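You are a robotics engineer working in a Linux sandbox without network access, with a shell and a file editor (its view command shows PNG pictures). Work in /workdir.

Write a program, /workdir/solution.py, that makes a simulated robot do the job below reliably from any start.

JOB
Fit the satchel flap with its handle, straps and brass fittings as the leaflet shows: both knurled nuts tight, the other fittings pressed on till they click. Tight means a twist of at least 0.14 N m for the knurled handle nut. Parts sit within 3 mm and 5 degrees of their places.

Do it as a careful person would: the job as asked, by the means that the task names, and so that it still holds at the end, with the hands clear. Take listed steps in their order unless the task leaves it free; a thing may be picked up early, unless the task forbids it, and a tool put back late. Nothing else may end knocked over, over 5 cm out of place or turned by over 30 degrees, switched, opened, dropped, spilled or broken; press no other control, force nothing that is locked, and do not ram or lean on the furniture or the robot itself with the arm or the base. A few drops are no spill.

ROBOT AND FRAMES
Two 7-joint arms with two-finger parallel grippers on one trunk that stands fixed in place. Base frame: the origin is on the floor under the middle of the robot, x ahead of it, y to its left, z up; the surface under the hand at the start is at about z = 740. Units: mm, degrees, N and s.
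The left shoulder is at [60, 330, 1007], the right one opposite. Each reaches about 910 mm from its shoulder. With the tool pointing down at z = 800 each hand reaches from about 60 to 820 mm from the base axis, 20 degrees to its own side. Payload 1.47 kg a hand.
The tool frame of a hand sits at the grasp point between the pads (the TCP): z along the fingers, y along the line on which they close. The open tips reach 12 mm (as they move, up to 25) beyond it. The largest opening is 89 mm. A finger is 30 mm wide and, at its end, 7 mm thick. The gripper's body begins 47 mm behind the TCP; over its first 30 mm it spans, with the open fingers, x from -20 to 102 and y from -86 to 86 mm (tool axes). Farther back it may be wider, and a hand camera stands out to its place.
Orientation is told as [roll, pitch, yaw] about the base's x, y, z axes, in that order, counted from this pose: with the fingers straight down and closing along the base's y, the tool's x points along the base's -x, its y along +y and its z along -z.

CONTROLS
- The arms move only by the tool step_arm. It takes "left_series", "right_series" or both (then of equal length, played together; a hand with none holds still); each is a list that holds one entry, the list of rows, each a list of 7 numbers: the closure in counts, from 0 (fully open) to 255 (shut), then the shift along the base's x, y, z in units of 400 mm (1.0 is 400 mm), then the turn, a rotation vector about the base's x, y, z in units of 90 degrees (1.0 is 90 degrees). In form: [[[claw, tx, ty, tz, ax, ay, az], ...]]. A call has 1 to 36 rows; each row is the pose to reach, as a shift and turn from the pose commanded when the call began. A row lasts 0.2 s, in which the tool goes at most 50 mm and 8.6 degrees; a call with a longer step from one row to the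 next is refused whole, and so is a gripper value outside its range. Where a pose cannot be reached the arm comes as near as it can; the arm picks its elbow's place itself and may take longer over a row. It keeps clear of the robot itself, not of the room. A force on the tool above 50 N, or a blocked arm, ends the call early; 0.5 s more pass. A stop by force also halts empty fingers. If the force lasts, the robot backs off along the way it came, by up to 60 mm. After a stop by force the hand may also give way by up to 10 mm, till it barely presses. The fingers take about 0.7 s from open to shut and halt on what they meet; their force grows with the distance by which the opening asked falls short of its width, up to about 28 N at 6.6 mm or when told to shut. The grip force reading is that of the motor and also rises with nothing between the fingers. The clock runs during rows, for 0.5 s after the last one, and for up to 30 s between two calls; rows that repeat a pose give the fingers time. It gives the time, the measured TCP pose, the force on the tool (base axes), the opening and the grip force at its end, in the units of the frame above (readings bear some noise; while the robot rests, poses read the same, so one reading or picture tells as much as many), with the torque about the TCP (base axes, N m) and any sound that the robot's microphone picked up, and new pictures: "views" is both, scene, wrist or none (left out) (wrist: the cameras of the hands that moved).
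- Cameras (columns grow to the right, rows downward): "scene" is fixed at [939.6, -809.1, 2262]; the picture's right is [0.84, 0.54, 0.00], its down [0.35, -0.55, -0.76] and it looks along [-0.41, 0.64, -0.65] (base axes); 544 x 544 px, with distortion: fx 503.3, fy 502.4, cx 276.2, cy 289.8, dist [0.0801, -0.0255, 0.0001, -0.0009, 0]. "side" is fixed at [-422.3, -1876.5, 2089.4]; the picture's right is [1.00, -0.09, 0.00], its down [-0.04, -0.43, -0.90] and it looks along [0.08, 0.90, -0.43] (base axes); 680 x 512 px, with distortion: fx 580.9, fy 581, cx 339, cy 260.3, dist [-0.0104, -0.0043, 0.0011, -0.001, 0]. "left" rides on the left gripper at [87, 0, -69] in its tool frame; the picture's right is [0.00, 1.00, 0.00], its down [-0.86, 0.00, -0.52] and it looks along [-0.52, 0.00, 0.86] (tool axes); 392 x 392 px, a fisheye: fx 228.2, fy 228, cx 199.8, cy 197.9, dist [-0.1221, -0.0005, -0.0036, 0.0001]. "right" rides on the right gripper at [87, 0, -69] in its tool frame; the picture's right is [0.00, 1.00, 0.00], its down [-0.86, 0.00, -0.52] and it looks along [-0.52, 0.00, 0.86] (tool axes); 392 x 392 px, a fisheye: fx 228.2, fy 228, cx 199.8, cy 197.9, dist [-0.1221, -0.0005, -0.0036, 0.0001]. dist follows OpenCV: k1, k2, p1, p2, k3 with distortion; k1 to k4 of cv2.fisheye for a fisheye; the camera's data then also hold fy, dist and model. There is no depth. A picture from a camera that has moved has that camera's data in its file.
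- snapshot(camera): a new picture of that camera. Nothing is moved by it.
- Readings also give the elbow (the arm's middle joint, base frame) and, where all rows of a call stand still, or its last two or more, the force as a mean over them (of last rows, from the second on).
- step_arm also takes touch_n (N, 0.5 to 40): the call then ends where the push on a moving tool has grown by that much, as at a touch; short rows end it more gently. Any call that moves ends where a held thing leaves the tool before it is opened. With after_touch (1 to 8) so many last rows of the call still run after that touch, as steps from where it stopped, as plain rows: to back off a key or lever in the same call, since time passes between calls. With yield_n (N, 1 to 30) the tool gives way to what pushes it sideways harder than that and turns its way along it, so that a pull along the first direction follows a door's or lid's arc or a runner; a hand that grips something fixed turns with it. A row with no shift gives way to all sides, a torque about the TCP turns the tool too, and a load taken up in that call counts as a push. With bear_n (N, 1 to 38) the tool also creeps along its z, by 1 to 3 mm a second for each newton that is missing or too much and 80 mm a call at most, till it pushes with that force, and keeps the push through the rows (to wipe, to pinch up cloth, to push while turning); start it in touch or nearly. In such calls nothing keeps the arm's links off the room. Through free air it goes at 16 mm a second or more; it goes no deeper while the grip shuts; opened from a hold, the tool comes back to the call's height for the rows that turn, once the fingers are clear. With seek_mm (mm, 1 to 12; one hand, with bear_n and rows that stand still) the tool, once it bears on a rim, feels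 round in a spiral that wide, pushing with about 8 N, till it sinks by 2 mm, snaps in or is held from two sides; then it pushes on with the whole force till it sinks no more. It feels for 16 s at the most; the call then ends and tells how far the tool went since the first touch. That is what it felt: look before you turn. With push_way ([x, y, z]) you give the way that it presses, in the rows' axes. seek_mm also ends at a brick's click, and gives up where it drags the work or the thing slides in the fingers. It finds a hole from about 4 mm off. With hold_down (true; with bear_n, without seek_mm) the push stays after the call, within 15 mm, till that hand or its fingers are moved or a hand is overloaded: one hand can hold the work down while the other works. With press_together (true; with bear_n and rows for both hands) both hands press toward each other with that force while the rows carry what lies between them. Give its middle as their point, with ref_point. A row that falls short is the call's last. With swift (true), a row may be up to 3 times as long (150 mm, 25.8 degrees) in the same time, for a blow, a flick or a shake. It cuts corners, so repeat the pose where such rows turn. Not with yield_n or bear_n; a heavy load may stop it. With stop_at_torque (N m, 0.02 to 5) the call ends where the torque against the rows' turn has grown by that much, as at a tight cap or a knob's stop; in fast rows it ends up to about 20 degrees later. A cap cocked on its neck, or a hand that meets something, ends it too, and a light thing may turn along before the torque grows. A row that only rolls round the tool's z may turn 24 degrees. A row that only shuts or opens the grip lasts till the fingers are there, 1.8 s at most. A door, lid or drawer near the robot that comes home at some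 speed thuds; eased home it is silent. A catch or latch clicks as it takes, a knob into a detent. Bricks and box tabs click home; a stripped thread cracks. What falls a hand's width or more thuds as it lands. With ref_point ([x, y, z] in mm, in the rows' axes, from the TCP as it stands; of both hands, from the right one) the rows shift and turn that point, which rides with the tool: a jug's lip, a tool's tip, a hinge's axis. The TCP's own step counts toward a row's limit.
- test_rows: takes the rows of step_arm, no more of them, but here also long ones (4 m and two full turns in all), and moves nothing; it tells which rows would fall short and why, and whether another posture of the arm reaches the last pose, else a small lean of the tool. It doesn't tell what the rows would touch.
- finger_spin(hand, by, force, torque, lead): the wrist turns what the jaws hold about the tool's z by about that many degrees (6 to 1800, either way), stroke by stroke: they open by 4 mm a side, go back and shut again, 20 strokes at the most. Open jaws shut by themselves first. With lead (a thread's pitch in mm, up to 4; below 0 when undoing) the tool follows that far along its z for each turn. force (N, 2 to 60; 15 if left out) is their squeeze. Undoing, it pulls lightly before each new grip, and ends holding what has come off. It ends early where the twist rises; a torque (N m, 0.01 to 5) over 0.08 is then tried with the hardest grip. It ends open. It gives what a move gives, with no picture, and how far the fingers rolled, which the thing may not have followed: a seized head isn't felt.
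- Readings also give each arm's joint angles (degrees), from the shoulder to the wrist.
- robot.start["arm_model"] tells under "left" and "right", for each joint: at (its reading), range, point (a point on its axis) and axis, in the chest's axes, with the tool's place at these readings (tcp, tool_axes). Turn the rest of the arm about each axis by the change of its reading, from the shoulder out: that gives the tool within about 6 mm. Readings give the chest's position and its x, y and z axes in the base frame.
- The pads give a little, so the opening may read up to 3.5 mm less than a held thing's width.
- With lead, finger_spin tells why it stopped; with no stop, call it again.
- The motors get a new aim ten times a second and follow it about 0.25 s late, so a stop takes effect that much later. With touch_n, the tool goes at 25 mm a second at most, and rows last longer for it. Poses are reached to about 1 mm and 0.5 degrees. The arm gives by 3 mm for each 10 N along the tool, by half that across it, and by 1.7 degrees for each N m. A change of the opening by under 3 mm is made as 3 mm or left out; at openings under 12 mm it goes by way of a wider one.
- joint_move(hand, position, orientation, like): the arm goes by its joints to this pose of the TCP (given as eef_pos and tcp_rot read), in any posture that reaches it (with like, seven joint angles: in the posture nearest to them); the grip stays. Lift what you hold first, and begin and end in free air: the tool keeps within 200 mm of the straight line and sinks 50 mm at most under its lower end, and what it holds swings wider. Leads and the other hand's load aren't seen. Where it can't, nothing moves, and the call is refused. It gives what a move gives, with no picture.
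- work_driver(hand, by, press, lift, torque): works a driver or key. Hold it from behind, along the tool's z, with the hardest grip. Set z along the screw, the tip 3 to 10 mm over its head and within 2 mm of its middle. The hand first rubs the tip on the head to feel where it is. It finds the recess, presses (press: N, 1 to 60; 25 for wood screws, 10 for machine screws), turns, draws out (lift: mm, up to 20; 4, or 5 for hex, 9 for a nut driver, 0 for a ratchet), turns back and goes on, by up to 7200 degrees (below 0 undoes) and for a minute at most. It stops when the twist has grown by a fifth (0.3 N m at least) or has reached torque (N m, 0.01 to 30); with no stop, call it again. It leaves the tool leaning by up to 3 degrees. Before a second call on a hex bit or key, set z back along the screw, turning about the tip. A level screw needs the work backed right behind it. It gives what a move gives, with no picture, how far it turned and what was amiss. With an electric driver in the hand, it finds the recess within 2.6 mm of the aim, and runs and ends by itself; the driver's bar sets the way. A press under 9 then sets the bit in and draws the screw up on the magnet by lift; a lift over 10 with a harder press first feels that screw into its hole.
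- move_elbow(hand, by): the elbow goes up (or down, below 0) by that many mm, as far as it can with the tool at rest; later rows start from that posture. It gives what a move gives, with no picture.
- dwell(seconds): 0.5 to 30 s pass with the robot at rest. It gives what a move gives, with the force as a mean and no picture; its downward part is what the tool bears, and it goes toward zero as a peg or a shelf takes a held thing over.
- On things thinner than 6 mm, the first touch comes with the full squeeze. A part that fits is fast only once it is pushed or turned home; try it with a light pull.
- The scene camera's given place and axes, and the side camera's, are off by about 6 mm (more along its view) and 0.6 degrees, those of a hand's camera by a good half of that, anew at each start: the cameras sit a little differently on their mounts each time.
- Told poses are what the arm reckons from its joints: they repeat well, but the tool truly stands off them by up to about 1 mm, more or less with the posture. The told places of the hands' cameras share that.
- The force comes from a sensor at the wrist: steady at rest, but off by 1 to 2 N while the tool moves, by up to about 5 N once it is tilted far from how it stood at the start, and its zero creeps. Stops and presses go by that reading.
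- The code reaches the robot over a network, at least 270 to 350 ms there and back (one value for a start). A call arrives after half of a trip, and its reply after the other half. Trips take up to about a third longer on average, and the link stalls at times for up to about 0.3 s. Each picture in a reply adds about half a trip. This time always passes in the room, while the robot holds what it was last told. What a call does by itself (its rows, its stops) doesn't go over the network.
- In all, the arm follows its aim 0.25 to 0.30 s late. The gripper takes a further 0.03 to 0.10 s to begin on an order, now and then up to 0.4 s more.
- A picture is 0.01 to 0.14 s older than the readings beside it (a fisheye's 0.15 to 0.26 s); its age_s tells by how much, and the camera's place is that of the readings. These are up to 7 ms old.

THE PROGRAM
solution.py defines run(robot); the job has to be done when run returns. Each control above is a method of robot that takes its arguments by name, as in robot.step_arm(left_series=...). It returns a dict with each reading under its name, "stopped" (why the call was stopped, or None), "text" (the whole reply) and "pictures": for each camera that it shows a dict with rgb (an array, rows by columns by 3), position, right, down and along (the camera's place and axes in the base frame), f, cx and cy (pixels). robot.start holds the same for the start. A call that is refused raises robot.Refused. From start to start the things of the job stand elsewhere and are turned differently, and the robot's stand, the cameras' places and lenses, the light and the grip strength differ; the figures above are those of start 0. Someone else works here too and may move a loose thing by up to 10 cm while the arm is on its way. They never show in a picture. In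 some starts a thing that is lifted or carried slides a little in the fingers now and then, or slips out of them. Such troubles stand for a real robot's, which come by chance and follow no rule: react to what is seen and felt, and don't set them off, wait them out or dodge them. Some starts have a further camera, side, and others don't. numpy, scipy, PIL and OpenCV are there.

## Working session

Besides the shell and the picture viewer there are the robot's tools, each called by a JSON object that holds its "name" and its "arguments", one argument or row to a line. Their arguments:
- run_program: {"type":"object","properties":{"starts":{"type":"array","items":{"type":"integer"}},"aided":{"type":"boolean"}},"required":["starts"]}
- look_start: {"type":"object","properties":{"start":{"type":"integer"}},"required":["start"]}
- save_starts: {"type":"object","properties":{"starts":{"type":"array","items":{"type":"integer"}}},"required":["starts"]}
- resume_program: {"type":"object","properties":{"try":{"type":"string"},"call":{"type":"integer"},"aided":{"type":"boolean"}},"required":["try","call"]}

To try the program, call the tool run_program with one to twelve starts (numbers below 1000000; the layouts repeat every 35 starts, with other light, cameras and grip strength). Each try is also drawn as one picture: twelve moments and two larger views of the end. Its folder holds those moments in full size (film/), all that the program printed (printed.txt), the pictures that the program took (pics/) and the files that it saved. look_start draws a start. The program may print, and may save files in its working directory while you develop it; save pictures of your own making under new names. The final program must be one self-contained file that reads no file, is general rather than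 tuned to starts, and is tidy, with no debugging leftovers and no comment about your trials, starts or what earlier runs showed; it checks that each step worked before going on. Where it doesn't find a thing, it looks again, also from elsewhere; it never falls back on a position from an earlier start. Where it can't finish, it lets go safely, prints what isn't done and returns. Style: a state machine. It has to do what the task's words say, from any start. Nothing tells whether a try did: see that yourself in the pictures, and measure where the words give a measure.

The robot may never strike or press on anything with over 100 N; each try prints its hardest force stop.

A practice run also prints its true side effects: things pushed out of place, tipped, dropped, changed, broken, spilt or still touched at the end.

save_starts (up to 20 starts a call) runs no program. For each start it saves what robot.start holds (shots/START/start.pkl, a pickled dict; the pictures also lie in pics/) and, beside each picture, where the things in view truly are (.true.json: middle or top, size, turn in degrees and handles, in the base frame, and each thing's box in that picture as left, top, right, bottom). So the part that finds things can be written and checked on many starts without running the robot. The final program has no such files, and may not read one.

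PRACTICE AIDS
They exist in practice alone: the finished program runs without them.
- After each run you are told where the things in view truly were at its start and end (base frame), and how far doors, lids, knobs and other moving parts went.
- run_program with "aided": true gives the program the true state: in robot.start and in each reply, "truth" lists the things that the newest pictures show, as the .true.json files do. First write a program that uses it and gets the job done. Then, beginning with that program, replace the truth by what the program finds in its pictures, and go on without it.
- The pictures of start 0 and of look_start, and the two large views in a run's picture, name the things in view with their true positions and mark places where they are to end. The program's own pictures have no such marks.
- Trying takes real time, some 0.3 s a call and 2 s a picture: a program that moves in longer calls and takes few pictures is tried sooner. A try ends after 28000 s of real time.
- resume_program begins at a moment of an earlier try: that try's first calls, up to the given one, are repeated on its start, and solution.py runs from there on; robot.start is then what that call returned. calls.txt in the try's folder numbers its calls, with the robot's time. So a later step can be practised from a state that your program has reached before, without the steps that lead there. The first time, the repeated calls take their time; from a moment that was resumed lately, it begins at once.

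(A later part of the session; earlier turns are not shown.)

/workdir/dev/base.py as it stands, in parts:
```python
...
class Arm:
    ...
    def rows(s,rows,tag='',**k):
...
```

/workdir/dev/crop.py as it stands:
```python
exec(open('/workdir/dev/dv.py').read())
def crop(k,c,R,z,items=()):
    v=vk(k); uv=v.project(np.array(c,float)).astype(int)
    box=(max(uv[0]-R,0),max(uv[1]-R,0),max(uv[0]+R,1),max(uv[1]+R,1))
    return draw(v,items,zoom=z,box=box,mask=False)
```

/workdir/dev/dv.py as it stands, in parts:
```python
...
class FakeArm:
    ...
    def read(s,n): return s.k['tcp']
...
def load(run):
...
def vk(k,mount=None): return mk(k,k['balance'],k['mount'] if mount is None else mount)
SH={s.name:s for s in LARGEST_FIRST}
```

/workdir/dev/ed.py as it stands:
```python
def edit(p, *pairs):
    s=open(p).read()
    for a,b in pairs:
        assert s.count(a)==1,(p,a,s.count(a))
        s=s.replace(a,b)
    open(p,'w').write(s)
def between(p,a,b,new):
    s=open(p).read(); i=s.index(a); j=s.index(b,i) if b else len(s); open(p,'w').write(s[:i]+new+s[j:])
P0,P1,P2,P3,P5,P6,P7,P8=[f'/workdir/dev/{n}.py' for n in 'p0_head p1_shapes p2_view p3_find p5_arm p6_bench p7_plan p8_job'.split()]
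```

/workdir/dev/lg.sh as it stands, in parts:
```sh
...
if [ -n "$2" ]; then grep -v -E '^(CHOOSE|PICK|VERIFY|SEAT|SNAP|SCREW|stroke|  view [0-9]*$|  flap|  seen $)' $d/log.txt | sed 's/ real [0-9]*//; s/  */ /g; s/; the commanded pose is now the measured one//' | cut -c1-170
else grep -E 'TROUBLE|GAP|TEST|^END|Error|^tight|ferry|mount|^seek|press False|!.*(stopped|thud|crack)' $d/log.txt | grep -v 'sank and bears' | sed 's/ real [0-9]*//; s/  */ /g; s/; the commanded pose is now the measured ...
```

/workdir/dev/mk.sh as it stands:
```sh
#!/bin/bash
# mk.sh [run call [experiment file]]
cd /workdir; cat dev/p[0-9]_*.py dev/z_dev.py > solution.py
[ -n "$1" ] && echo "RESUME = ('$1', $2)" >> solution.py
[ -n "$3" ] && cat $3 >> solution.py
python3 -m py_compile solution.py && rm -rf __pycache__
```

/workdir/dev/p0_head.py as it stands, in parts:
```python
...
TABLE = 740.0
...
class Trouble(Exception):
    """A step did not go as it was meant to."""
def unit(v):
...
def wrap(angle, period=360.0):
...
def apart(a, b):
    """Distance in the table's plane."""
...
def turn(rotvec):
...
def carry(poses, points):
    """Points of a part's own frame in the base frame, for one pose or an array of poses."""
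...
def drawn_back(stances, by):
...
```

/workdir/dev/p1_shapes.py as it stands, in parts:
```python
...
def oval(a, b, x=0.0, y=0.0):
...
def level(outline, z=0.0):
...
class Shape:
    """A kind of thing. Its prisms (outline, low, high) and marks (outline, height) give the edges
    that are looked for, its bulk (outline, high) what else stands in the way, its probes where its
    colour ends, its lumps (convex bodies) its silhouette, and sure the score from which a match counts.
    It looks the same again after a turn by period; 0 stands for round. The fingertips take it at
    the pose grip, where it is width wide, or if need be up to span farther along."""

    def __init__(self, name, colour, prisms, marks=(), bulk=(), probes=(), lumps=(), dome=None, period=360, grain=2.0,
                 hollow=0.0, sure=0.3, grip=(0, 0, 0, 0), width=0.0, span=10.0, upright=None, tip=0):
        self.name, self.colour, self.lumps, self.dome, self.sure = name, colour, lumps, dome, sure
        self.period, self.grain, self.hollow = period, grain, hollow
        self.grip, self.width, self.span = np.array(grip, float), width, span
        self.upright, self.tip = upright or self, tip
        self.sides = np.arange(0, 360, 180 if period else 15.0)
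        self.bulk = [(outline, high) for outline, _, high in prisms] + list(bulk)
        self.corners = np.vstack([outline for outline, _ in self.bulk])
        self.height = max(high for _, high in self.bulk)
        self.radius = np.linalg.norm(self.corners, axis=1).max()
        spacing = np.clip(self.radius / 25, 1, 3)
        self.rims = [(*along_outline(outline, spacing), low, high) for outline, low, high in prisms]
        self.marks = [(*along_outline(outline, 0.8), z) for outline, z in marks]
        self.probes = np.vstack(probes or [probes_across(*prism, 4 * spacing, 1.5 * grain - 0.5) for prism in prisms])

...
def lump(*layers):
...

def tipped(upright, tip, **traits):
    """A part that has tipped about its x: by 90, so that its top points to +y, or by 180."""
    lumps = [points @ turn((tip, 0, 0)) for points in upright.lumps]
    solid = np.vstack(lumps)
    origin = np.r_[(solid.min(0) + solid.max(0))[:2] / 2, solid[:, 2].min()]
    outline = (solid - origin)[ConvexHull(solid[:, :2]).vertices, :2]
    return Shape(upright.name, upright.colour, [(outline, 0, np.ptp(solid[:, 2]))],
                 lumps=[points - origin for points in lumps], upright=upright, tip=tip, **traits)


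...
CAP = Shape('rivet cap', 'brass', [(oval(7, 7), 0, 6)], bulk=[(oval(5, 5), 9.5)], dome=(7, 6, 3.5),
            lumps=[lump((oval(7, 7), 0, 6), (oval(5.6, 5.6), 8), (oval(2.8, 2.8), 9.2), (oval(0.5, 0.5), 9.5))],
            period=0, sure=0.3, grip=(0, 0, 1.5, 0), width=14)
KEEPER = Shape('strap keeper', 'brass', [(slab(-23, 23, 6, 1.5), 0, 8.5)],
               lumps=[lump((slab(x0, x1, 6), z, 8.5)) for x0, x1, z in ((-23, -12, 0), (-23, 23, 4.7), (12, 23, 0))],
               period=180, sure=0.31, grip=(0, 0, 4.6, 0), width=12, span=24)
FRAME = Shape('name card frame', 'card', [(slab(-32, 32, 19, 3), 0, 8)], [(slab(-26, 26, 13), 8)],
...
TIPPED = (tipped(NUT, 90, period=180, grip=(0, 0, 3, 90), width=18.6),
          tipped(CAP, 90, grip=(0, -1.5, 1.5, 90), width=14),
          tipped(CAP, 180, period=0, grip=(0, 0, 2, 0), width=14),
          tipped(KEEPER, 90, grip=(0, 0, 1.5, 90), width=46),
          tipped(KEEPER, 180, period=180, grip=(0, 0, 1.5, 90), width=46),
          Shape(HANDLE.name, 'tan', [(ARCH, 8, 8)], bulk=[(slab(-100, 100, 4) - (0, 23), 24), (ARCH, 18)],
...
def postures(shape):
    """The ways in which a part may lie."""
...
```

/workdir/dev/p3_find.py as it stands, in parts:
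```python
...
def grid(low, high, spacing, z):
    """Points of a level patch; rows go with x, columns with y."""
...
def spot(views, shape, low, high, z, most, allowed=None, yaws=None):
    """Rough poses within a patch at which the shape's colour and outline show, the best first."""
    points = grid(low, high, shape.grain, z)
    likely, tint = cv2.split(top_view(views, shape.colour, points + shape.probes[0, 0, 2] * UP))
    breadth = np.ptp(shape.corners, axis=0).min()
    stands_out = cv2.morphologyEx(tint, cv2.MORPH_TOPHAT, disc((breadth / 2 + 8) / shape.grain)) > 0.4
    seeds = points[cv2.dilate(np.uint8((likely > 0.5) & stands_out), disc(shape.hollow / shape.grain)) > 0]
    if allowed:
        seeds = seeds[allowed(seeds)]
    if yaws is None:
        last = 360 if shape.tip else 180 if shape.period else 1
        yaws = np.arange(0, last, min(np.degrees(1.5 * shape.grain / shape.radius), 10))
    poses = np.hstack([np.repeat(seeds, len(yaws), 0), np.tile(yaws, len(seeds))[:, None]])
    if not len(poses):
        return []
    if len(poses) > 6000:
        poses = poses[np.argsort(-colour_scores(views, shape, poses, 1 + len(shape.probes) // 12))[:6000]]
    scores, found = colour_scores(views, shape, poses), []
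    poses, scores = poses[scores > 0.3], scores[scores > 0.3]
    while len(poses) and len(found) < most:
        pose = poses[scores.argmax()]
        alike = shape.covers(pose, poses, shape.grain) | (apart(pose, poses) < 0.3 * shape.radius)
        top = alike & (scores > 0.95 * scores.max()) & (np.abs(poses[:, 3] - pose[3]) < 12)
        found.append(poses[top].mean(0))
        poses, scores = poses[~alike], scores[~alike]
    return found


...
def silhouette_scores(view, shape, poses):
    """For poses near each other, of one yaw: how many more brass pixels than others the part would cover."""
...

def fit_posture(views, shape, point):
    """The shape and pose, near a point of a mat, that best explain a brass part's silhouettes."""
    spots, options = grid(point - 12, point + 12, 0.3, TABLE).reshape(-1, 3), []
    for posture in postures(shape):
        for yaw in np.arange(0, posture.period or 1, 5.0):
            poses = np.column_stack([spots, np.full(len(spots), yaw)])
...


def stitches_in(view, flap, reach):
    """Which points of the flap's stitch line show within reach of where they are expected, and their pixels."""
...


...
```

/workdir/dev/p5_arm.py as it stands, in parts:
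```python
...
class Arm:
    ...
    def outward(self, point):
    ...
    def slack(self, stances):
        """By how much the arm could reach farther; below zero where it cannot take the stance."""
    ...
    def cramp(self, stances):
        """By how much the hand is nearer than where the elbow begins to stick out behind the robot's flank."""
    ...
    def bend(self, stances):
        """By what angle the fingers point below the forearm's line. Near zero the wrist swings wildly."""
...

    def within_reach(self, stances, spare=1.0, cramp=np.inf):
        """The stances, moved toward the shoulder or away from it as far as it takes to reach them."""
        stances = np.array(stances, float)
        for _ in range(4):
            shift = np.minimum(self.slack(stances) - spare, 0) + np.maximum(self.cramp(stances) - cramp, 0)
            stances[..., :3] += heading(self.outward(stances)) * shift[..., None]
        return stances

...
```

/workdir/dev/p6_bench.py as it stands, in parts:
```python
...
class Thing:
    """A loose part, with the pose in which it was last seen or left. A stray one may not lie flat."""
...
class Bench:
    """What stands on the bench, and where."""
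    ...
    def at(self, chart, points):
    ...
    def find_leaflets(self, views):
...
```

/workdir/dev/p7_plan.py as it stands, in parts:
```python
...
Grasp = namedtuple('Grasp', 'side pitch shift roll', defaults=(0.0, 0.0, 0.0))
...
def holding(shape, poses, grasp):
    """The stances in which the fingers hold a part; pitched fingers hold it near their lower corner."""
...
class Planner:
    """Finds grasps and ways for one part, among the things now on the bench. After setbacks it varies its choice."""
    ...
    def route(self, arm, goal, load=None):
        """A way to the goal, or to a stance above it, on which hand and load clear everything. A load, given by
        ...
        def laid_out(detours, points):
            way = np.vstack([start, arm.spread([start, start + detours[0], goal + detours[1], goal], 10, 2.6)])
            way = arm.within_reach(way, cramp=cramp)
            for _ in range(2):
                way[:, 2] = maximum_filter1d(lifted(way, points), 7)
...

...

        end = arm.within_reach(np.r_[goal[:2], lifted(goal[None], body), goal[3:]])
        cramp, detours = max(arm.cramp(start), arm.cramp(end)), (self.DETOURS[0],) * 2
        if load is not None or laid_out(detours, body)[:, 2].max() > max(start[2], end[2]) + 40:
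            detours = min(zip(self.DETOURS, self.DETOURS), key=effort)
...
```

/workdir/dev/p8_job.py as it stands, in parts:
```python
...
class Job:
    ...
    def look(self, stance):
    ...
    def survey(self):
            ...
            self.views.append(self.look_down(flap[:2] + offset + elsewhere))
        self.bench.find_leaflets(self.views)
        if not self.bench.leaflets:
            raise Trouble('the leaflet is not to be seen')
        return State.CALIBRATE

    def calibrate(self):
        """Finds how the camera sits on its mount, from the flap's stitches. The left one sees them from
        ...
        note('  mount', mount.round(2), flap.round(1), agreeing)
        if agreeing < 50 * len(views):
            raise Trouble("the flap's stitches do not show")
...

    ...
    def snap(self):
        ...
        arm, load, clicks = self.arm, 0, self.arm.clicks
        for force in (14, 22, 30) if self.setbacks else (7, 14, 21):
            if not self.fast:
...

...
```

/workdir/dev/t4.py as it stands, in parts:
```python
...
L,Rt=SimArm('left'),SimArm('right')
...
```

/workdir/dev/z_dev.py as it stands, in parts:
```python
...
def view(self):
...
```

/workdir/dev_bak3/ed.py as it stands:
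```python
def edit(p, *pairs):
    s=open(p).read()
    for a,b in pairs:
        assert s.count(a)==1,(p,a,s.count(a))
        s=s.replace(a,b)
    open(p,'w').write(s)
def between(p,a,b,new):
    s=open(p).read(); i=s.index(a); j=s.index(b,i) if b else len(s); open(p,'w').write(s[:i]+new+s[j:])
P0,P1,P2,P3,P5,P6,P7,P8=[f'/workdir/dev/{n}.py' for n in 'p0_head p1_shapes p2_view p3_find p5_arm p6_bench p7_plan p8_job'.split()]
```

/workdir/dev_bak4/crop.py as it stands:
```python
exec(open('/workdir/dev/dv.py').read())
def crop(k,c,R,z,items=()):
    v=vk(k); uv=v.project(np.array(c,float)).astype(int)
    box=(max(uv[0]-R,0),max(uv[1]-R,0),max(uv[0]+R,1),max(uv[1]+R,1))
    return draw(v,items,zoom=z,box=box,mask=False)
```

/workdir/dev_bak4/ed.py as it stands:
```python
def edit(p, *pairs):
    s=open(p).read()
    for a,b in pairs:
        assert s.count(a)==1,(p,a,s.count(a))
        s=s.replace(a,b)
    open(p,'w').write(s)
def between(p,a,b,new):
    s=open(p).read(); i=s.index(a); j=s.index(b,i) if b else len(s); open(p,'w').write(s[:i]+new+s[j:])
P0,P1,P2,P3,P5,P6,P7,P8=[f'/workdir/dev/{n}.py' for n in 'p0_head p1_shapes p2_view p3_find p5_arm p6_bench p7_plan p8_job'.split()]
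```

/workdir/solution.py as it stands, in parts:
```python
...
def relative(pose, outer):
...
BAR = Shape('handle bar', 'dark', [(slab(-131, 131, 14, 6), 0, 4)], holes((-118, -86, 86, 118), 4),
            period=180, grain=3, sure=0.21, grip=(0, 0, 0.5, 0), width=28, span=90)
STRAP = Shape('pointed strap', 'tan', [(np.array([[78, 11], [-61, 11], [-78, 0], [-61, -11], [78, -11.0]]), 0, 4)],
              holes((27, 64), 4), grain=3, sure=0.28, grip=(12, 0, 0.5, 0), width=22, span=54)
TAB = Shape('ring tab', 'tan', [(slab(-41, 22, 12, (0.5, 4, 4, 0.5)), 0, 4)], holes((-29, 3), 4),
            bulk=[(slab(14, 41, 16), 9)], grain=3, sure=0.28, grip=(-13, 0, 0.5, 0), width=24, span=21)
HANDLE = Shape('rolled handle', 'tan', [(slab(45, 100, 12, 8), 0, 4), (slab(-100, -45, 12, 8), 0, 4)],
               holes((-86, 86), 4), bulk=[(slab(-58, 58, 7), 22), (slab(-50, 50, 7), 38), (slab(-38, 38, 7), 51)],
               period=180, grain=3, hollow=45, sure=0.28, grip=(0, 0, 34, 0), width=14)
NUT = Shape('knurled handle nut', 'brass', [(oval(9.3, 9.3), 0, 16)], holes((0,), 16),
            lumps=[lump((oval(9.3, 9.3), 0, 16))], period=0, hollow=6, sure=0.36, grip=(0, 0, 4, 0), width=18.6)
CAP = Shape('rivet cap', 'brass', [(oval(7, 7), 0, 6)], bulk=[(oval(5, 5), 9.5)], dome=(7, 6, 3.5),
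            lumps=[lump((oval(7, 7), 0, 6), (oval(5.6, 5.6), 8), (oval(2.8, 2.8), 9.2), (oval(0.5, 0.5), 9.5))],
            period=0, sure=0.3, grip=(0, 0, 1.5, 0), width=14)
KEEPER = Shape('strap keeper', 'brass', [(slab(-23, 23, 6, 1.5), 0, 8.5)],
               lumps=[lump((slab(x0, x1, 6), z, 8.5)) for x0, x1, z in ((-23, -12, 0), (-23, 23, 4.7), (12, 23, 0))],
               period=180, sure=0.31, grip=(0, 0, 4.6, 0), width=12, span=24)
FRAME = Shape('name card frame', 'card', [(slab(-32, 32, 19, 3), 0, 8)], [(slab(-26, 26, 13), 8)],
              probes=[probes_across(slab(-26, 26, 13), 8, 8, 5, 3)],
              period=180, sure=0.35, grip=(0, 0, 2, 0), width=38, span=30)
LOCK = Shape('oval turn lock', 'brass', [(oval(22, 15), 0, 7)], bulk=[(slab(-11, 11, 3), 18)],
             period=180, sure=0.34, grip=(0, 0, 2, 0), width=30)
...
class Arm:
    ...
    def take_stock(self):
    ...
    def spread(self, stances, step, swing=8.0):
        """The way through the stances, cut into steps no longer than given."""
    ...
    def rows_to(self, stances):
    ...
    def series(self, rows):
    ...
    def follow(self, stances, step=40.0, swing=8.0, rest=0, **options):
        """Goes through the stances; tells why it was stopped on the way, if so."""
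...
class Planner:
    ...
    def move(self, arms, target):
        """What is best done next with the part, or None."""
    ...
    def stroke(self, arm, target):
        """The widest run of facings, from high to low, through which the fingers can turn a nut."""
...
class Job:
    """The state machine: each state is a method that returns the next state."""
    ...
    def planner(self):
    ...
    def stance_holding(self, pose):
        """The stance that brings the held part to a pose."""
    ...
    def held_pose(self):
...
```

```bash
cd /workdir; tail -n 22 runs/035_start9/log.txt | cut -c1-200; grep -h -A8 '^seek' runs/035_start*/log.txt | grep -E '^seek|bear|heard' | sed 's/  */ /g' | awk '/^seek/{s=$0; n=0; next} {print s, "|", $0}' | grep -E 'bear' | awk -F'|' '{print $1 "|" $2}' | cut -c1-170 | head -50
```

```text
PICK call 495 t 1148 real 1435 oval turn lock
  grip 29.9 [-0.4 -0.3  0.5 -0.1 -0.1 -0.1]
ALIGN call 497 t 1153 real 1438 oval turn lock
  view 75
  flap [412.4 235.  740.  273. ] 31
held oval turn lock [-0.5  -0.06  0.    1.35] 0.47
SEAT call 499 t 1158 real 1446 oval turn lock
lower [ 0.1 -0.5  4.3  0.3  0.1 -0.1] [0.5 0.3 0.2]
seek [ 2.2 -1.2  1.   0.3  0.3  0.2] [6.1 2.5 4.9]
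SNAP call 502 t 1179 real 1502 oval turn lock
  bear 14 [342.  228.9 772.5 -88.    0.5   0.5] [ 5.1  1.8 14.7] 9
   ! 504 ['heard: snap', 'stopped in row 5 (left hand): the force on the tool passed its limit at 50 N (the readings are from after the stop); the commanded pose is now the measured one']
  bear 22 [339.2 229.8 769.6 -88.5   0.    0.1] [-2.4  1.1  7.5] 10
  bear 1 [344.3 228.2 770.1 -88.3   0.    0.1] [-6.   4.6 14.3] 10
press True -1.7
VERIFY call 506 t 1186 real 1523 oval turn lock
  view 76
  flap [416.5 233.8 740.  274.4] 72
verify oval turn lock [ 0.4  0.   0.  -0.7] 0.58
CHOOSE call 509 t 1191 real 1529 oval turn lock
FINISH call 509 t 1191 real 1529 
END 512 1197.3 1534 todo 0 cpu 76 MB 417
seek [-1.1 0.7 -0.1 -0.4 0.4 -0.2] [ 0.2 0. -1. ] |  bear 1 [550.1 113.3 776.1 -22.9 0.4 -0.1] [-0.1 0. 0.4] 4
seek [-0.2 0.1 0.2 -0.1 0.3 0.1] [0.5 0.4 0.4] |  bear 1 [530.1 281.5 775.4 -7.5 0.3 0.1] [0.4 0.2 0.5] 6
seek [-4.5 4.1 1.1 -2. 0.2 -0.4] [-4.4 -4.1 11.8] |  bear 7 [492.8 205.1 772.7 -83.2 0.3 -0.2] [-0.5 -4.1 7.6] 9
seek [-4.5 4.1 1.1 -2. 0.2 -0.4] [-4.4 -4.1 11.8] |  bear 14 [492.9 205.6 772.6 -83.2 0.3 0.1] [-0.5 -3.5 12.4] 9
seek [-4.5 4.1 1.1 -2. 0.2 -0.4] [-4.4 -4.1 11.8] |  bear 21 [493. 205.7 771.5 -83.2 0.4 0.2] [-3.5 -2.4 20.6] 10
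seek [-4.5 4.1 1.1 -2. 0.2 -0.4] [-4.4 -4.1 11.8] |  bear 1 [492.4 207.1 771.5 -83.3 0.2 0.1] [ 0.4 -2.5 0.1] 10
seek [-0.7 -0. 0.4 0.1 0.6 -0.1] [ 0.1 -0.6 0.6] |  bear 1 [627.6 183.3 776.1 -15.2 0.6 -0.1] [-1.6 -0.3 2.7] 3
seek [-1.9 1. 0. -0.1 0.2 -0.1] [-0.3 -0.8 0.1] |  bear 1 [589.3 184.5 775. -15.3 0.2 -0.1] [-0.4 -0.4 0.5] 4
seek [-0.8 -0.1 -0.3 -0.1 0.1 -0.2] [-0.2 -0.6 -0.9] |  bear 1 [628.2 354.2 775.2 -0.5 0.1 -0.1] [-1.8 -0.4 2.5] 5
seek [-0.7 -0.2 -0.6 -0.1 0.3 0. ] [-0.2 -0.3 0.5] |  bear 1 [592.3 354.6 774.5 -0.6 0.3 0. ] [-0.4 0. 0.2] 6
seek [-5.6 5.8 0.9 -0.4 0.5 0.2] [-6.2 -6.8 11.9] |  bear 7 [545.8 192.1 776. -91.1 0.5 0.4] [-1.1 -4.8 6.8] 6
seek [-5.6 5.8 0.9 -0.4 0.5 0.2] [-6.2 -6.8 11.9] |  bear 14 [545.9 192.3 775.8 -91.2 0.5 0.5] [-3.4 -4.8 14.5] 6
seek [-5.6 5.8 0.9 -0.4 0.5 0.2] [-6.2 -6.8 11.9] |  bear 21 [545.7 191.9 774.7 -91.2 0.3 0.5] [-2.7 -5. 16. ] 7
seek [-5.6 5.8 0.9 -0.4 0.5 0.2] [-6.2 -6.8 11.9] |  bear 1 [545.8 194.9 774.6 -91. 0.3 -0. ] [-1.1 -2.5 0.2] 7
seek [-1.2 5.7 2.2 -0.1 0.3 0.7] [-7.5 -0.2 9. ] |  bear 14 [550.7 368.9 777. 87.8 0.3 0.2] [-5.7 -0.2 15.5] 8
seek [-1.2 5.7 2.2 -0.1 0.3 0.7] [-7.5 -0.2 9. ] |  bear 22 [550.4 368.6 775.9 87.8 0.3 0. ] [-7.6 -0.7 22.8] 9
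seek [-1.2 5.7 2.2 -0.1 0.3 0.7] [-7.5 -0.2 9. ] |  bear 1 [550.9 368.8 775.9 87.8 0.3 0.5] [-2.8 -0.7 -0.4] 9
seek [-0.9 -0. 0.9 -3.5 0.2 0.7] [ 3.1 -3. 8.7] |  bear 7 [544.9 285.2 772.6 -90.8 0.2 0.7] [ 4.3 -2.2 8. ] 10
seek [-0.9 -0. 0.9 -3.5 0.2 0.7] [ 3.1 -3. 8.7] |  bear 14 [544.6 285.4 772.4 -90.9 0.2 0.9] [ 1.7 -1.3 15.4] 10
seek [-0.9 -0. 0.9 -3.5 0.2 0.7] [ 3.1 -3. 8.7] |  bear 21 [544.3 285.5 770.9 -90.8 -0. 1. ] [ 4.2 -1.8 12.4] 11
seek [-0.9 -0. 0.9 -3.5 0.2 0.7] [ 3.1 -3. 8.7] |  bear 1 [542.8 286.4 770.6 -91. 0.1 0.4] [ 3. -1.3 0.3] 11
seek [-2. -4.2 -0.9 -0. 0.7 -0. ] [-1.7 0. -1.1] |  bear 1 [623.2 359.1 774.9 -0.6 0.8 0. ] [-1.3 -0.2 2.2] 4
seek [-0.2 0.6 2.2 -1. -0.2 -0.5] [ 1.2 -2.8 5.9] |  bear 7 [663.9 358. 777.1 88.7 -0.2 -0.5] [ 1.9 -1.9 6.9] 6
seek [-0.2 0.6 2.2 -1. -0.2 -0.5] [ 1.2 -2.8 5.9] |  bear 14 [663.7 358.1 776.9 88.7 -0.3 -0.7] [ 0.6 -2.4 13.9] 6
seek [-0.2 0.6 2.2 -1. -0.2 -0.5] [ 1.2 -2.8 5.9] |  bear 21 [664. 358. 775.5 88.7 -0.3 -1. ] [-0.2 -3.1 20.6] 7
seek [-0.2 0.6 2.2 -1. -0.2 -0.5] [ 1.2 -2.8 5.9] |  bear 1 [663. 359.1 775.6 88.9 -0.3 -0.1] [ 0.6 -2.6 2.6] 7
seek [-0.3 2.8 0.1 -0.1 0.2 0.1] [ 0.7 -0.4 1. ] |  bear 1 [659.5 192.1 774.6 -90.6 0.2 0.1] [ 0.8 -0.4 0.1] 8
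seek [ 2.3 7. 1. 2.3 0.3 -0.5] [-5.3 2.6 6.9] |  bear 7 [663.7 282.6 772.3 -91.4 0.3 -0.3] [-2.5 2.3 6.2] 9
seek [ 2.3 7. 1. 2.3 0.3 -0.5] [-5.3 2.6 6.9] |  bear 14 [663.7 282.5 772.1 -91.4 0.3 -0.1] [-3.8 2.5 10.8] 9
seek [ 2.3 7. 1. 2.3 0.3 -0.5] [-5.3 2.6 6.9] |  bear 21 [663.6 282.7 770.3 -91.5 0.1 0.1] [-1.2 1. 9.5] 10
seek [ 2.3 7. 1. 2.3 0.3 -0.5] [-5.3 2.6 6.9] |  bear 1 [665. 282.1 770.4 -91.6 0.1 -0.1] [ 2.2 2. -0.8] 10
seek [ 0.8 1. -0.2 -0.2 -0.1 0.1] [0.9 0.2 0.6] |  bear 1 [494.3 113. 781.8 -86.3 15. 0.1] [0.8 0. 0. ] 1
seek [ 1. -0. 0.1 0. 0.1 0.1] [ 0.7 0.9 -2. ] |  bear 1 [479.8 353.9 782.6 93.8 15. 0.1] [0. 0.5 0. ] 2
seek [-0.6 0.4 -0.3 0.1 0.1 -0.1] [ 0.5 0.1 -1.6] |  bear 1 [428.2 144.9 775.3 -26.2 0.1 -0.1] [-0.2 0.7 0. ] 3
seek [-1. -0. 0.9 -0.1 -0. 0.1] [0.2 0.9 3. ] |  bear 7 [417.6 314. 775.5 3.7 0.2 0. ] [0.2 0. 6.7] 4
seek [-1. -0. 0.9 -0.1 -0. 0.1] [0.2 0.9 3. ] |  bear 14 [417.7 314.1 774.3 3.7 0.2 0.1] [-2.3 1.4 15.4] 5
seek [-1. -0. 0.9 -0.1 -0. 0.1] [0.2 0.9 3. ] |  bear 1 [417.8 314. 774.4 3.7 0. -0. ] [0.7 0.6 0.1] 5
seek [-7. 4.5 0.6 -0.6 0.2 -0.7] [-7.6 -4.1 14.2] |  bear 7 [346.6 146.5 775.2 -86.7 0.1 -0.4] [-1.8 -0.6 11.3] 6
seek [-7. 4.5 0.6 -0.6 0.2 -0.7] [-7.6 -4.1 14.2] |  bear 14 [346.6 146.6 775.1 -86.7 0.1 -0.3] [-1.4 -0.4 13.6] 6
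seek [-7. 4.5 0.6 -0.6 0.2 -0.7] [-7.6 -4.1 14.2] |  bear 21 [346.2 146.6 774.1 -86.7 0.1 -0. ] [-1.9 1.7 23.6] 7
seek [-7. 4.5 0.6 -0.6 0.2 -0.7] [-7.6 -4.1 14.2] |  bear 1 [346.7 147.7 774.2 -86.6 0. -0.3] [-2.4 2.7 5.7] 7
seek [-0. -0.2 0.9 -0.1 -0. 0.5] [ 5. -1.2 5.1] |  bear 7 [338.4 316.5 775.7 -87.5 -0.1 0.5] [ 4.7 -0.6 5.7] 7
seek [-0. -0.2 0.9 -0.1 -0. 0.5] [ 5. -1.2 5.1] |  bear 14 [338.2 316.6 775.5 -87.6 0. 0.7] [ 4. -2.1 11.8] 7
seek [-0. -0.2 0.9 -0.1 -0. 0.5] [ 5. -1.2 5.1] |  bear 21 [338.1 316.3 774.5 -87.5 -0.1 0.9] [ 2.2 -0.9 20.1] 8
seek [-0. -0.2 0.9 -0.1 -0. 0.5] [ 5. -1.2 5.1] |  bear 1 [335.9 316.9 774.4 -87.4 -0.2 0.2] [2.2 1.6 2.6] 8
seek [-0.1 0.3 -0.1 0.1 -0.1 -0. ] [0.4 0.6 0.3] |  bear 1 [407.3 234.8 770.6 -87. -0.1 -0. ] [0.5 0.5 0. ] 9
seek [ 2.2 -1.2 1. 0.3 0.3 0.2] [6.1 2.5 4.9] |  bear 14 [342. 228.9 772.5 -88. 0.5 0.5] [ 5.1 1.8 14.7] 9
seek [ 2.2 -1.2 1. 0.3 0.3 0.2] [6.1 2.5 4.9] |  bear 22 [339.2 229.8 769.6 -88.5 0. 0.1] [-2.4 1.1 7.5] 10
seek [ 2.2 -1.2 1. 0.3 0.3 0.2] [6.1 2.5 4.9] |  bear 1 [344.3 228.2 770.1 -88.3 0. 0.1] [-6. 4.6 14.3] 10
```

```bash
cd /workdir; python3 - <<'E'
exec(open('/workdir/dev/ed.py').read())
edit(P1,("""colour ends, its lumps (convex bodies) its silhouette, and sure the score from which a match counts.
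""","""colour ends, its lumps (convex bodies) its silhouette, and sure the score from which a match counts.
    Each of its sockets is a blind hole's middle followed by points round it.
"""),
("""probes=(), lumps=(), dome=None, period=360, grain=2.0,
                 hollow=0.0, sure=0.3, grip=(0, 0, 0, 0), width=0.0, span=10.0, upright=None, tip=0):
        self.name, self.colour, self.lumps, self.dome, self.sure = name, colour, lumps, dome, sure
        self.period, self.grain, self.hollow = period, grain, hollow
""","""probes=(), lumps=(), sockets=(), dome=None, period=360,
                 grain=2.0, hollow=0.0, sure=0.3, grip=(0, 0, 0, 0), width=0.0, span=10.0, upright=None, tip=0):
        self.name, self.colour, self.lumps, self.sockets, self.dome = name, colour, lumps, sockets, dome
        self.period, self.grain, self.hollow, self.sure = period, grain, hollow, sure
"""),
("""def tipped(upright""","""def socket(x):
    return level(np.vstack([(x, 0), oval(4.3, 4.3, x)[::6]]))


def tipped(upright"""),
("""                 lumps=[points - origin for points in lumps], upright=upright, tip=tip, **traits)""",
"""                 lumps=[points - origin for points in lumps], upright=upright, tip=tip,
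                 sockets=[points @ turn((tip, 0, 0)) - origin for points in upright.sockets], **traits)"""),
("""lumps=[lump((oval(7, 7), 0, 6), (oval(5.6, 5.6), 8), (oval(2.8, 2.8), 9.2), (oval(0.5, 0.5), 9.5))],
            period=0,""","""lumps=[lump(*((oval(r, r), z) for r, z in ((6.6, 0), (7.1, 7), (6.2, 8.3), (4.2, 9.2), (1, 9.7))))],
            sockets=[socket(0)], period=0,"""),
("""               period=180, sure=0.31""","""               sockets=[socket(-17.5), socket(17.5)], period=180, sure=0.31"""))
between(P3,"def fit_posture","def stitches_in",'''def socket_score(view, shape, pose):
    """How much darker than their surroundings the part's sockets are, where the picture should show them."""
    score = 0.0
    for points in shape.sockets:
        points = carry(pose, points)
        facing = unit(np.cross(points[3] - points[0], points[1] - points[0])) @ unit(view.eye - points[0])
        light = np.log(view.at(view.rgb, points).mean(1) + 6)
        score += max(facing, 0) * np.clip(np.sort(light[1:])[1] - light[0] - 0.2, -0.3, 0.5)
    return score


def fit_posture(views, shape, point):
    """The shape and pose, near a point of a mat, that best explain pictures of a brass part from several sides."""
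    spots = np.vstack([grid(point - 10, point + 10, 0.4, TABLE + dz).reshape(-1, 3) for dz in np.linspace(-2, 2, 6)])
    options = []
    for posture in postures(shape):
        for yaw in np.arange(0, posture.period or 1, 5.0):
            poses = np.column_stack([spots, np.full(len(spots), yaw)])
            scores = sum(silhouette_scores(view, posture, poses) for view in views)
            x, y, z, _ = pose = poses[scores.argmax()]
            score = scores.max() + 150 * sum(socket_score(view, posture, pose) for view in views) - 5 * (z - TABLE) ** 2
            options.append((score + 30 * (posture.tip == 0), posture, np.array([x, y, TABLE, yaw])))
            note('   ', posture.tip, yaw, round(scores.max()), round(score - scores.max()), z - TABLE) if globals().get('VERBOSE') else 0
    note('  postures', [(s.tip, round(max(o[0] for o in options if o[1] is s))) for s in postures(shape)])
    return max(options, key=lambda option: option[0])[1:]


''')
E
cat > /tmp/n5.py <<'E'
exec(open('/workdir/dev/crop.py').read())
VERBOSE=1
def note(*a):
    if a[0]=='   ': rows.append(a[1:])
for run,sets in (('032_start4',((2,3,4),(7,8,9),(17,18,19))),('035_start3',((49,50,51),(54,55,56),(69,70,71))),('035_start2',0),('035_start4',0),('035_start5',0),('035_start7',0)):
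  K=load(run)
  if not sets:
      I=[i for i,k in enumerate(K) if k['state']=='inspect']; sets=[I[i:i+3] for i in range(0,len(I),3)]
  for ids in sets:
    k=K[ids[0]]; sh=SH[k['thing'][0]]; t=min([t for t in k['truth'] if t['name']==sh.name],key=lambda t:apart(t['centre'],k['thing'][1])); rows=[]
    t0=time.time(); s,p=fit_posture([vk(K[i]) for i in ids],sh,np.array(t['centre'])); print(run,ids[0],sh.name,t['tilt'],t['yaw'],'->',s.tip,p-np.r_[t['centre'][:2],740,0],round(time.time()-t0,1))
    best=[max([r for r in rows if r[0]==tip],key=lambda r:r[2]+r[3],default=None) for tip in (0,90,180)]
    if best[1]: best.append(max([r for r in rows if r[0]==90 and abs(wrap(r[1]-best[1][1]))>90],key=lambda r:r[2]+r[3],default=None))
    print('     ',[tuple(round(float(x),1) for x in b) for b in best if b])
E
python3 /tmp/n5.py
```

```text
032_start4 2 knurled handle nut 90 -38.0 -> 90 [  1.2  -0.8   0.  140. ] 1.1
      [(0.0, 0.0, 1543.0, -20.0, 2.0), (90.0, 140.0, 1690.0, -20.0, 2.0), (90.0, 45.0, 1512.0, -20.0, 2.0)]
032_start4 7 rivet cap 86 59.0 -> 90 [  0.4  -0.4   0.  245. ] 1.7
      [(0.0, 0.0, 496.0, -20.0, 2.0), (90.0, 245.0, 605.0, -13.0, 1.2), (180.0, 0.0, 529.0, -136.0, 2.0), (90.0, 70.0, 591.0, -32.0, 1.2)]
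032_start4 17 strap keeper 90 140.0 -> 90 [  0.4  -0.4   0.  140. ] 6.7
      [(0.0, 140.0, 1412.0, -20.0, 2.0), (90.0, 140.0, 1845.0, 31.0, 2.0), (180.0, 140.0, 1311.0, -250.0, 2.0), (90.0, 320.0, 1254.0, -62.0, 2.0)]
035_start3 49 rivet cap 0 102.0 -> 0 [-0.8 -0.8  0.   0. ] 1.8
      [(0.0, 0.0, 1116.0, -7.0, 1.2), (90.0, 285.0, 1068.0, -46.0, -2.0), (180.0, 0.0, 1093.0, -101.0, -0.4), (90.0, 170.0, 1064.0, -47.0, -2.0)]
035_start3 54 rivet cap 180 -85.0 -> 180 [-1.2  0.4  0.   0. ] 1.8
      [(0.0, 0.0, 1040.0, -20.0, 2.0), (90.0, 300.0, 1121.0, -28.0, 0.4), (180.0, 0.0, 1176.0, 152.0, 2.0), (90.0, 175.0, 1119.0, -28.0, 0.4)]
035_start3 69 rivet cap 86 -19.0 -> 90 [ -0.4  -0.    0.  165. ] 1.8
      [(0.0, 0.0, 842.0, -20.0, 2.0), (90.0, 165.0, 1045.0, 39.0, 1.2), (180.0, 0.0, 975.0, -123.0, 2.0), (90.0, 340.0, 1028.0, -35.0, 1.2)]
035_start2 38 knurled handle nut 0 24.0 -> 0 [ 0.8 -0.4  0.   0. ] 1.2
      [(0.0, 0.0, 2852.0, -7.0, 1.2), (90.0, 150.0, 2556.0, -1.0, 0.4), (90.0, 45.0, 2541.0, -1.0, 0.4)]
035_start2 45 knurled handle nut 0 -169.0 -> 0 [0.4 0.4 0.  0. ] 1.1
      [(0.0, 0.0, 2880.0, -7.0, 1.2), (90.0, 15.0, 2562.0, -1.0, 0.4), (90.0, 175.0, 2556.0, -1.0, 0.4)]
035_start2 88 strap keeper 0 -180.0 -> 0 [-0.  -0.4  0.   0. ] 7.0
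      [(0.0, 0.0, 4147.0, -20.0, 2.0), (90.0, 180.0, 3515.0, -32.0, 0.4), (180.0, 0.0, 3643.0, -171.0, 2.0), (90.0, 0.0, 3525.0, -65.0, 1.2)]
035_start4 30 knurled handle nut 0 -126.0 -> 0 [ 0.8 -0.8  0.   0. ] 1.1
      [(0.0, 0.0, 2265.0, -7.0, 1.2), (90.0, 75.0, 2054.0, -1.0, -0.4), (90.0, 175.0, 1966.0, -1.0, -0.4)]
035_start4 68 strap keeper 0 -180.0 -> 0 [ 0.8 -0.4  0.   0. ] 7.9
      [(0.0, 0.0, 3838.0, -20.0, 2.0), (90.0, 180.0, 3290.0, -33.0, 0.4), (180.0, 0.0, 3412.0, -164.0, 2.0), (90.0, 0.0, 3300.0, -67.0, 1.2)]
035_start5 30 knurled handle nut 0 166.0 -> 0 [-0.4 -0.4  0.   0. ] 1.1
      [(0.0, 0.0, 2843.0, -1.0, 0.4), (90.0, 165.0, 2549.0, -1.0, -0.4), (90.0, 65.0, 2540.0, -1.0, -0.4)]
035_start7 42 knurled handle nut 0 143.0 -> 0 [-0.8 -0.8  0.   0. ] 1.1
      [(0.0, 0.0, 2728.0, -20.0, 2.0), (90.0, 135.0, 2450.0, -1.0, 0.4), (90.0, 0.0, 2391.0, -1.0, 0.4)]
```

```bash
cd /workdir; python3 - <<'E'
exec(open('/workdir/dev/ed.py').read())
between(P3,"def fit_posture","def stitches_in",'''def fit_posture(views, shape, point):
    """The shape and pose, near a point of a mat, that best explain pictures of a brass part from several sides.
    Its bright top makes it look a little higher than it is."""
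    height, options = TABLE + 1, []
    spots = np.vstack([grid(point - 10, point + 10, 0.4, z).reshape(-1, 3) for z in height + np.linspace(-2, 2, 5)])
    for posture in postures(shape):
        for yaw in np.arange(0, posture.period or 1, 5.0):
            poses = np.column_stack([spots, np.full(len(spots), yaw)])
            scores = sum(silhouette_scores(view, posture, poses) for view in views) - 5 * (spots[:, 2] - height) ** 2
            pose = poses[scores.argmax()]
            score = scores.max() + 150 * sum(socket_score(view, posture, pose) for view in views) - 30 * bool(posture.tip)
            options.append((score, posture, np.r_[pose[:2], TABLE, yaw]))
    note('  postures', [(s.tip, round(max(o[0] for o in options if o[1] is s))) for s in postures(shape)])
    return max(options, key=lambda option: option[0])[1:]


''')
edit(P3,("np.uint8((likely > 0.5) & stands_out)","np.uint8((likely > 0.35) & stands_out)"),
("poses, scores = poses[scores > 0.3], scores[scores > 0.3]","poses, scores = poses[scores > 0.2], scores[scores > 0.2]"))
edit(P5,('''    def within_reach(self, stances, spare=1.0, cramp=np.inf):
        """The stances, moved toward the shoulder or away from it as far as it takes to reach them."""
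        stances = np.array(stances, float)
        for _ in range(4):
''','''    def within_reach(self, stances, spare=1.0, cramp=np.inf, bend=-np.inf):
        """The stances, moved toward the shoulder or away from it as far as it takes to reach them,
        and leaning less where the wrist would be bent by less than given."""
        stances = np.array(stances, float)
        for _ in range(4):
            lean = np.linalg.norm(stances[..., 4:], axis=-1) + 1e-9
            stances[..., 4:] *= np.clip(1 - (bend - self.bend(stances)) / lean, 0, 1)[..., None]
'''))
edit(P7,("""            way = arm.within_reach(way, cramp=cramp)
            for""","""            way = arm.within_reach(way, **limits)
            for"""),("""                way = arm.within_reach(way, cramp=cramp)
""","""                way = arm.within_reach(way, **limits)
"""),
("""        cramp, detours = max(arm.cramp(start), arm.cramp(end)), (self.DETOURS[0],) * 2
""","""        limits = {'cramp': max(arm.cramp(start), arm.cramp(end)), 'bend': min(arm.bend(start), arm.bend(end), 25) - 5}
        detours = (self.DETOURS[0],) * 2
"""))
edit(P8,("""        self.bench.find_leaflets(self.views)
        if not self.bench.leaflets:
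            raise Trouble('the leaflet is not to be seen')
""","""        self.bench.find_leaflets(self.views)
        if not self.bench.leaflets:
            raise Trouble('the leaflet is not to be seen')
        near = np.r_[flap[:2] - (150, 40) + elsewhere, 940, self.left.outward(flap) - 110, 0, 0]
        self.views.append(self.look(self.left.within_reach(near, 5, 0)))
"""),
("if agreeing < 50 * len(views):","if agreeing < 50 * len(views) - 25:"),
("for force in (14, 22, 30) if self.setbacks else (7, 14, 21):","for force in (7, 14, 21, 28):"))
E
sed -i 's/^VERBOSE=1//; s/    if a\[0\]==.   .: rows.append(a\[1:\])/    print("    ",*a)/; /best/d' /tmp/n5.py; python3 /tmp/n5.py
cat > /tmp/sm3.py <<'E'
exec(open('/workdir/dev/t4.py').read())
L.most_cramp=80.
b=Bench(np.array([662,235,740,266.])); th=Thing(TIPPED[2],(478.9,-18.9,740,0)); b.loose=[th]
p=Planner(b,th); L.stance=np.r_[478.9,-18.9,786,L.outward(th.pose)+110,0,0]
goal=drawn_back(holding(th.shape,th.pose,Grasp(240,58)),60)
w=p.route(L,goal); print(np.column_stack([w,L.bend(w),L.slack(w)]).round())
for f in ((546,278),(414,229),(713,250),(572,201)):
    f=np.array(f); print(L.within_reach(np.r_[f-(150,40),940,L.outward(np.r_[f,0])-110,0,0],5,0))
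E
python3 /tmp/sm3.py
```

```text
       postures [(0, 1537), (90, 1648)]
032_start4 2 knurled handle nut 90 -38.0 -> 90 [  1.2  -0.8   0.  140. ] 1.1
       postures [(0, 503), (90, 567), (180, 371)]
032_start4 7 rivet cap 86 59.0 -> 90 [  0.4  -0.4   0.  245. ] 1.6
       postures [(0, 1395), (90, 1852), (180, 1103)]
032_start4 17 strap keeper 90 140.0 -> 90 [  0.4  -0.4   0.  140. ] 7.8
       postures [(0, 1109), (90, 943), (180, 937)]
035_start3 49 rivet cap 0 102.0 -> 0 [-0.8 -0.8  0.   0. ] 1.7
       postures [(0, 1129), (90, 1070), (180, 1316)]
035_start3 54 rivet cap 180 -85.0 -> 180 [-1.2  0.4  0.   0. ] 1.6
       postures [(0, 912), (90, 1047), (180, 832)]
035_start3 69 rivet cap 86 -19.0 -> 90 [ -0.4  -0.    0.  165. ] 1.6
       postures [(0, 2845), (90, 2520)]
035_start2 38 knurled handle nut 0 24.0 -> 0 [ 0.8 -0.4  0.   0. ] 1.1
       postures [(0, 2875), (90, 2534)]
035_start2 45 knurled handle nut 0 -169.0 -> 0 [0.4 0.4 0.  0. ] 1.1
       postures [(0, 4139), (90, 3441), (180, 3516)]
035_start2 88 strap keeper 0 -180.0 -> 0 [-0.  -0.4  0.   0. ] 7.4
       postures [(0, 2264), (90, 2008)]
035_start4 30 knurled handle nut 0 -126.0 -> 0 [ 0.8 -0.8  0.   0. ] 1.2
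       postures [(0, 3829), (90, 3227), (180, 3318)]
035_start4 68 strap keeper 0 -180.0 -> 0 [ 0.8 -0.4  0.   0. ] 8.8
       postures [(0, 2839), (90, 2502)]
035_start5 30 knurled handle nut 0 166.0 -> 0 [-0.4 -0.4  0.   0. ] 1.2
       postures [(0, 2716), (90, 2411)]
035_start7 42 knurled handle nut 0 143.0 -> 0 [-0.8 -0.8  0.   0. ] 1.2
[[ 479.  -19.  800.   70.    0.    0.   43.  172.]
 [ 479.  -19.  800.   70.    0.    0.   43.  172.]
 [ 480.  -17.  801.   65.    2.    0.   44.  171.]
 [ 481.  -15.  801.   58.    4.    0.   44.  170.]
 [ 482.  -13.  802.   50.    6.    0.   43.  173.]
 [ 483.  -11.  802.   43.    8.    0.   41.  178.]
 [ 485.   -9.  802.   36.   11.    0.   39.  185.]
 [ 486.   -7.  803.   28.   13.    0.   35.  194.]
 [ 487.   -5.  803.   21.   15.    0.   32.  205.]
 [ 488.   -3.  803.   13.   17.    0.   27.  218.]
 [ 490.   -0.  803.    6.   20.    0.   22.  232.]
 [ 491.    2.  803.   -1.   18.    0.   22.  234.]
 [ 492.    4.  803.   -9.   15.    0.   24.  230.]
 [ 493.    6.  803.  -16.   12.    0.   27.  224.]
 [ 494.    8.  802.  -24.    9.    0.   30.  216.]
 [ 496.   10.  802.  -31.    7.    0.   32.  208.]
 [ 497.   12.  801.  -38.    6.    0.   34.  203.]
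 [ 498.   14.  802.  -46.    6.    0.   34.  202.]
 [ 499.   17.  802.  -53.    7.    0.   33.  206.]
 [ 501.   19.  803.  -61.   10.    0.   30.  215.]
 [ 502.   21.  803.  -68.   14.    0.   25.  228.]
 [ 503.   23.  804.  -76.   20.    0.   21.  238.]
 [ 504.   25.  804.  -83.   23.    0.   21.  237.]
 [ 506.   27.  804.  -90.   28.    0.   21.  234.]
 [ 507.   29.  804.  -98.   36.    0.   20.  226.]
 [ 508.   32.  804. -105.   51.    0.   20.  206.]
 [ 509.   34.  803. -113.   56.    0.   25.  176.]
 [ 510.   36.  802. -120.   58.    0.   31.  146.]
 [ 510.   36.  801. -120.   58.    0.   31.  146.]
 [ 510.   36.  801.  240.   58.    0.   31.  146.]]
[ 417.99  231.98  940.   -116.11    0.      0.  ]
[ 346.54  131.95  940.   -125.92    0.      0.  ]
[ 563.    210.    940.   -116.98    0.      0.  ]
[ 422.    161.    940.   -124.14    0.      0.  ]
```

```bash
cd /workdir; python3 - <<'E'
exec(open('/workdir/dev/ed.py').read())
edit(P5,("np.clip(1 - (bend - self.bend(stances)) / lean, 0, 1)","np.clip(1 - 0.5 * (bend - self.bend(stances)) / lean, 0, 1)"))
E
cat > dev/x_stress.py <<'E'

STRESS = {BAR: .7, TAB: .4, HANDLE: .8, NUT: .5, STRAP: .5, CAP: .45, KEEPER: .6, FRAME: .5, LOCK: .6}; SEED = 1
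_align = Job.align; DROPS = {}
def align(self):
    n = len(self.todo); rng = np.random.default_rng([SEED, n, int(abs(self.robot.start['left_eef_pos'][0]) * 10)])
    if n not in DROPS and rng.random() < STRESS[self.thing.shape]:
        DROPS[n] = 1; arm = self.arm; self.now = 'align'
        if self.thing.shape is NUT:
            self.stroke = self.planner().stroke(arm, self.target); self.move.goal[3] = self.stroke[0] + self.hold[3]
        way = self.planner().route(arm, self.stance_holding(self.goal()), self.load)
        way = arm.spread(np.vstack([arm.stance, way]), 40); k = int(rng.integers(3, max(len(way) - 2, 4)))
        if k > 6: arm.follow(way[:k - 4]); way = way[k - 4:]; k = 4
        S = arm.series(arm.rows_to(way[:k + 3]))
        for row in S['left_series'][0][k:]: row[0] = 255 * (1 - (self.thing.shape.width + 4) / 89)
        arm.reply = arm.robot.step_arm(**S); arm.take_stock()
        note('   DROP', self.thing.shape.name, self.robot.n, relative(self.bench.flap, self.held_pose()).round())
        raise Trouble('dropped')
    return _align(self)
Job.align = align
E
dev/mk.sh none 0 dev/x_stress.py; sed -i 's/TROUBLE|GAP|TEST/TROUBLE|DROP|posture |GAP|TEST/' dev/lg.sh; tail -25 solution.py | head -8; free -m
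```

```text
    elif 'experiment' in globals():
        j.prepare(); j.survey(); j.calibrate(); j.list_parts(); snapshot(j, 'choose'); return experiment(j)
    import resource
    j.run()
    note('END', j.robot.n, j.robot.t, round(time.time() - T0), 'todo', len(j.todo), 'cpu', round(time.process_time()), 'MB', resource.getrusage(0).ru_maxrss // 1024)
RESUME = ('none', 0)

STRESS = {BAR: .7, TAB: .4, HANDLE: .8, NUT: .5, STRAP: .5, CAP: .45, KEEPER: .6, FRAME: .5, LOCK: .6}; SEED = 1
               total        used        free      shared  buff/cache   available
Mem:            3984         364        3208          13         642        3620
Swap:              0           0           0
```

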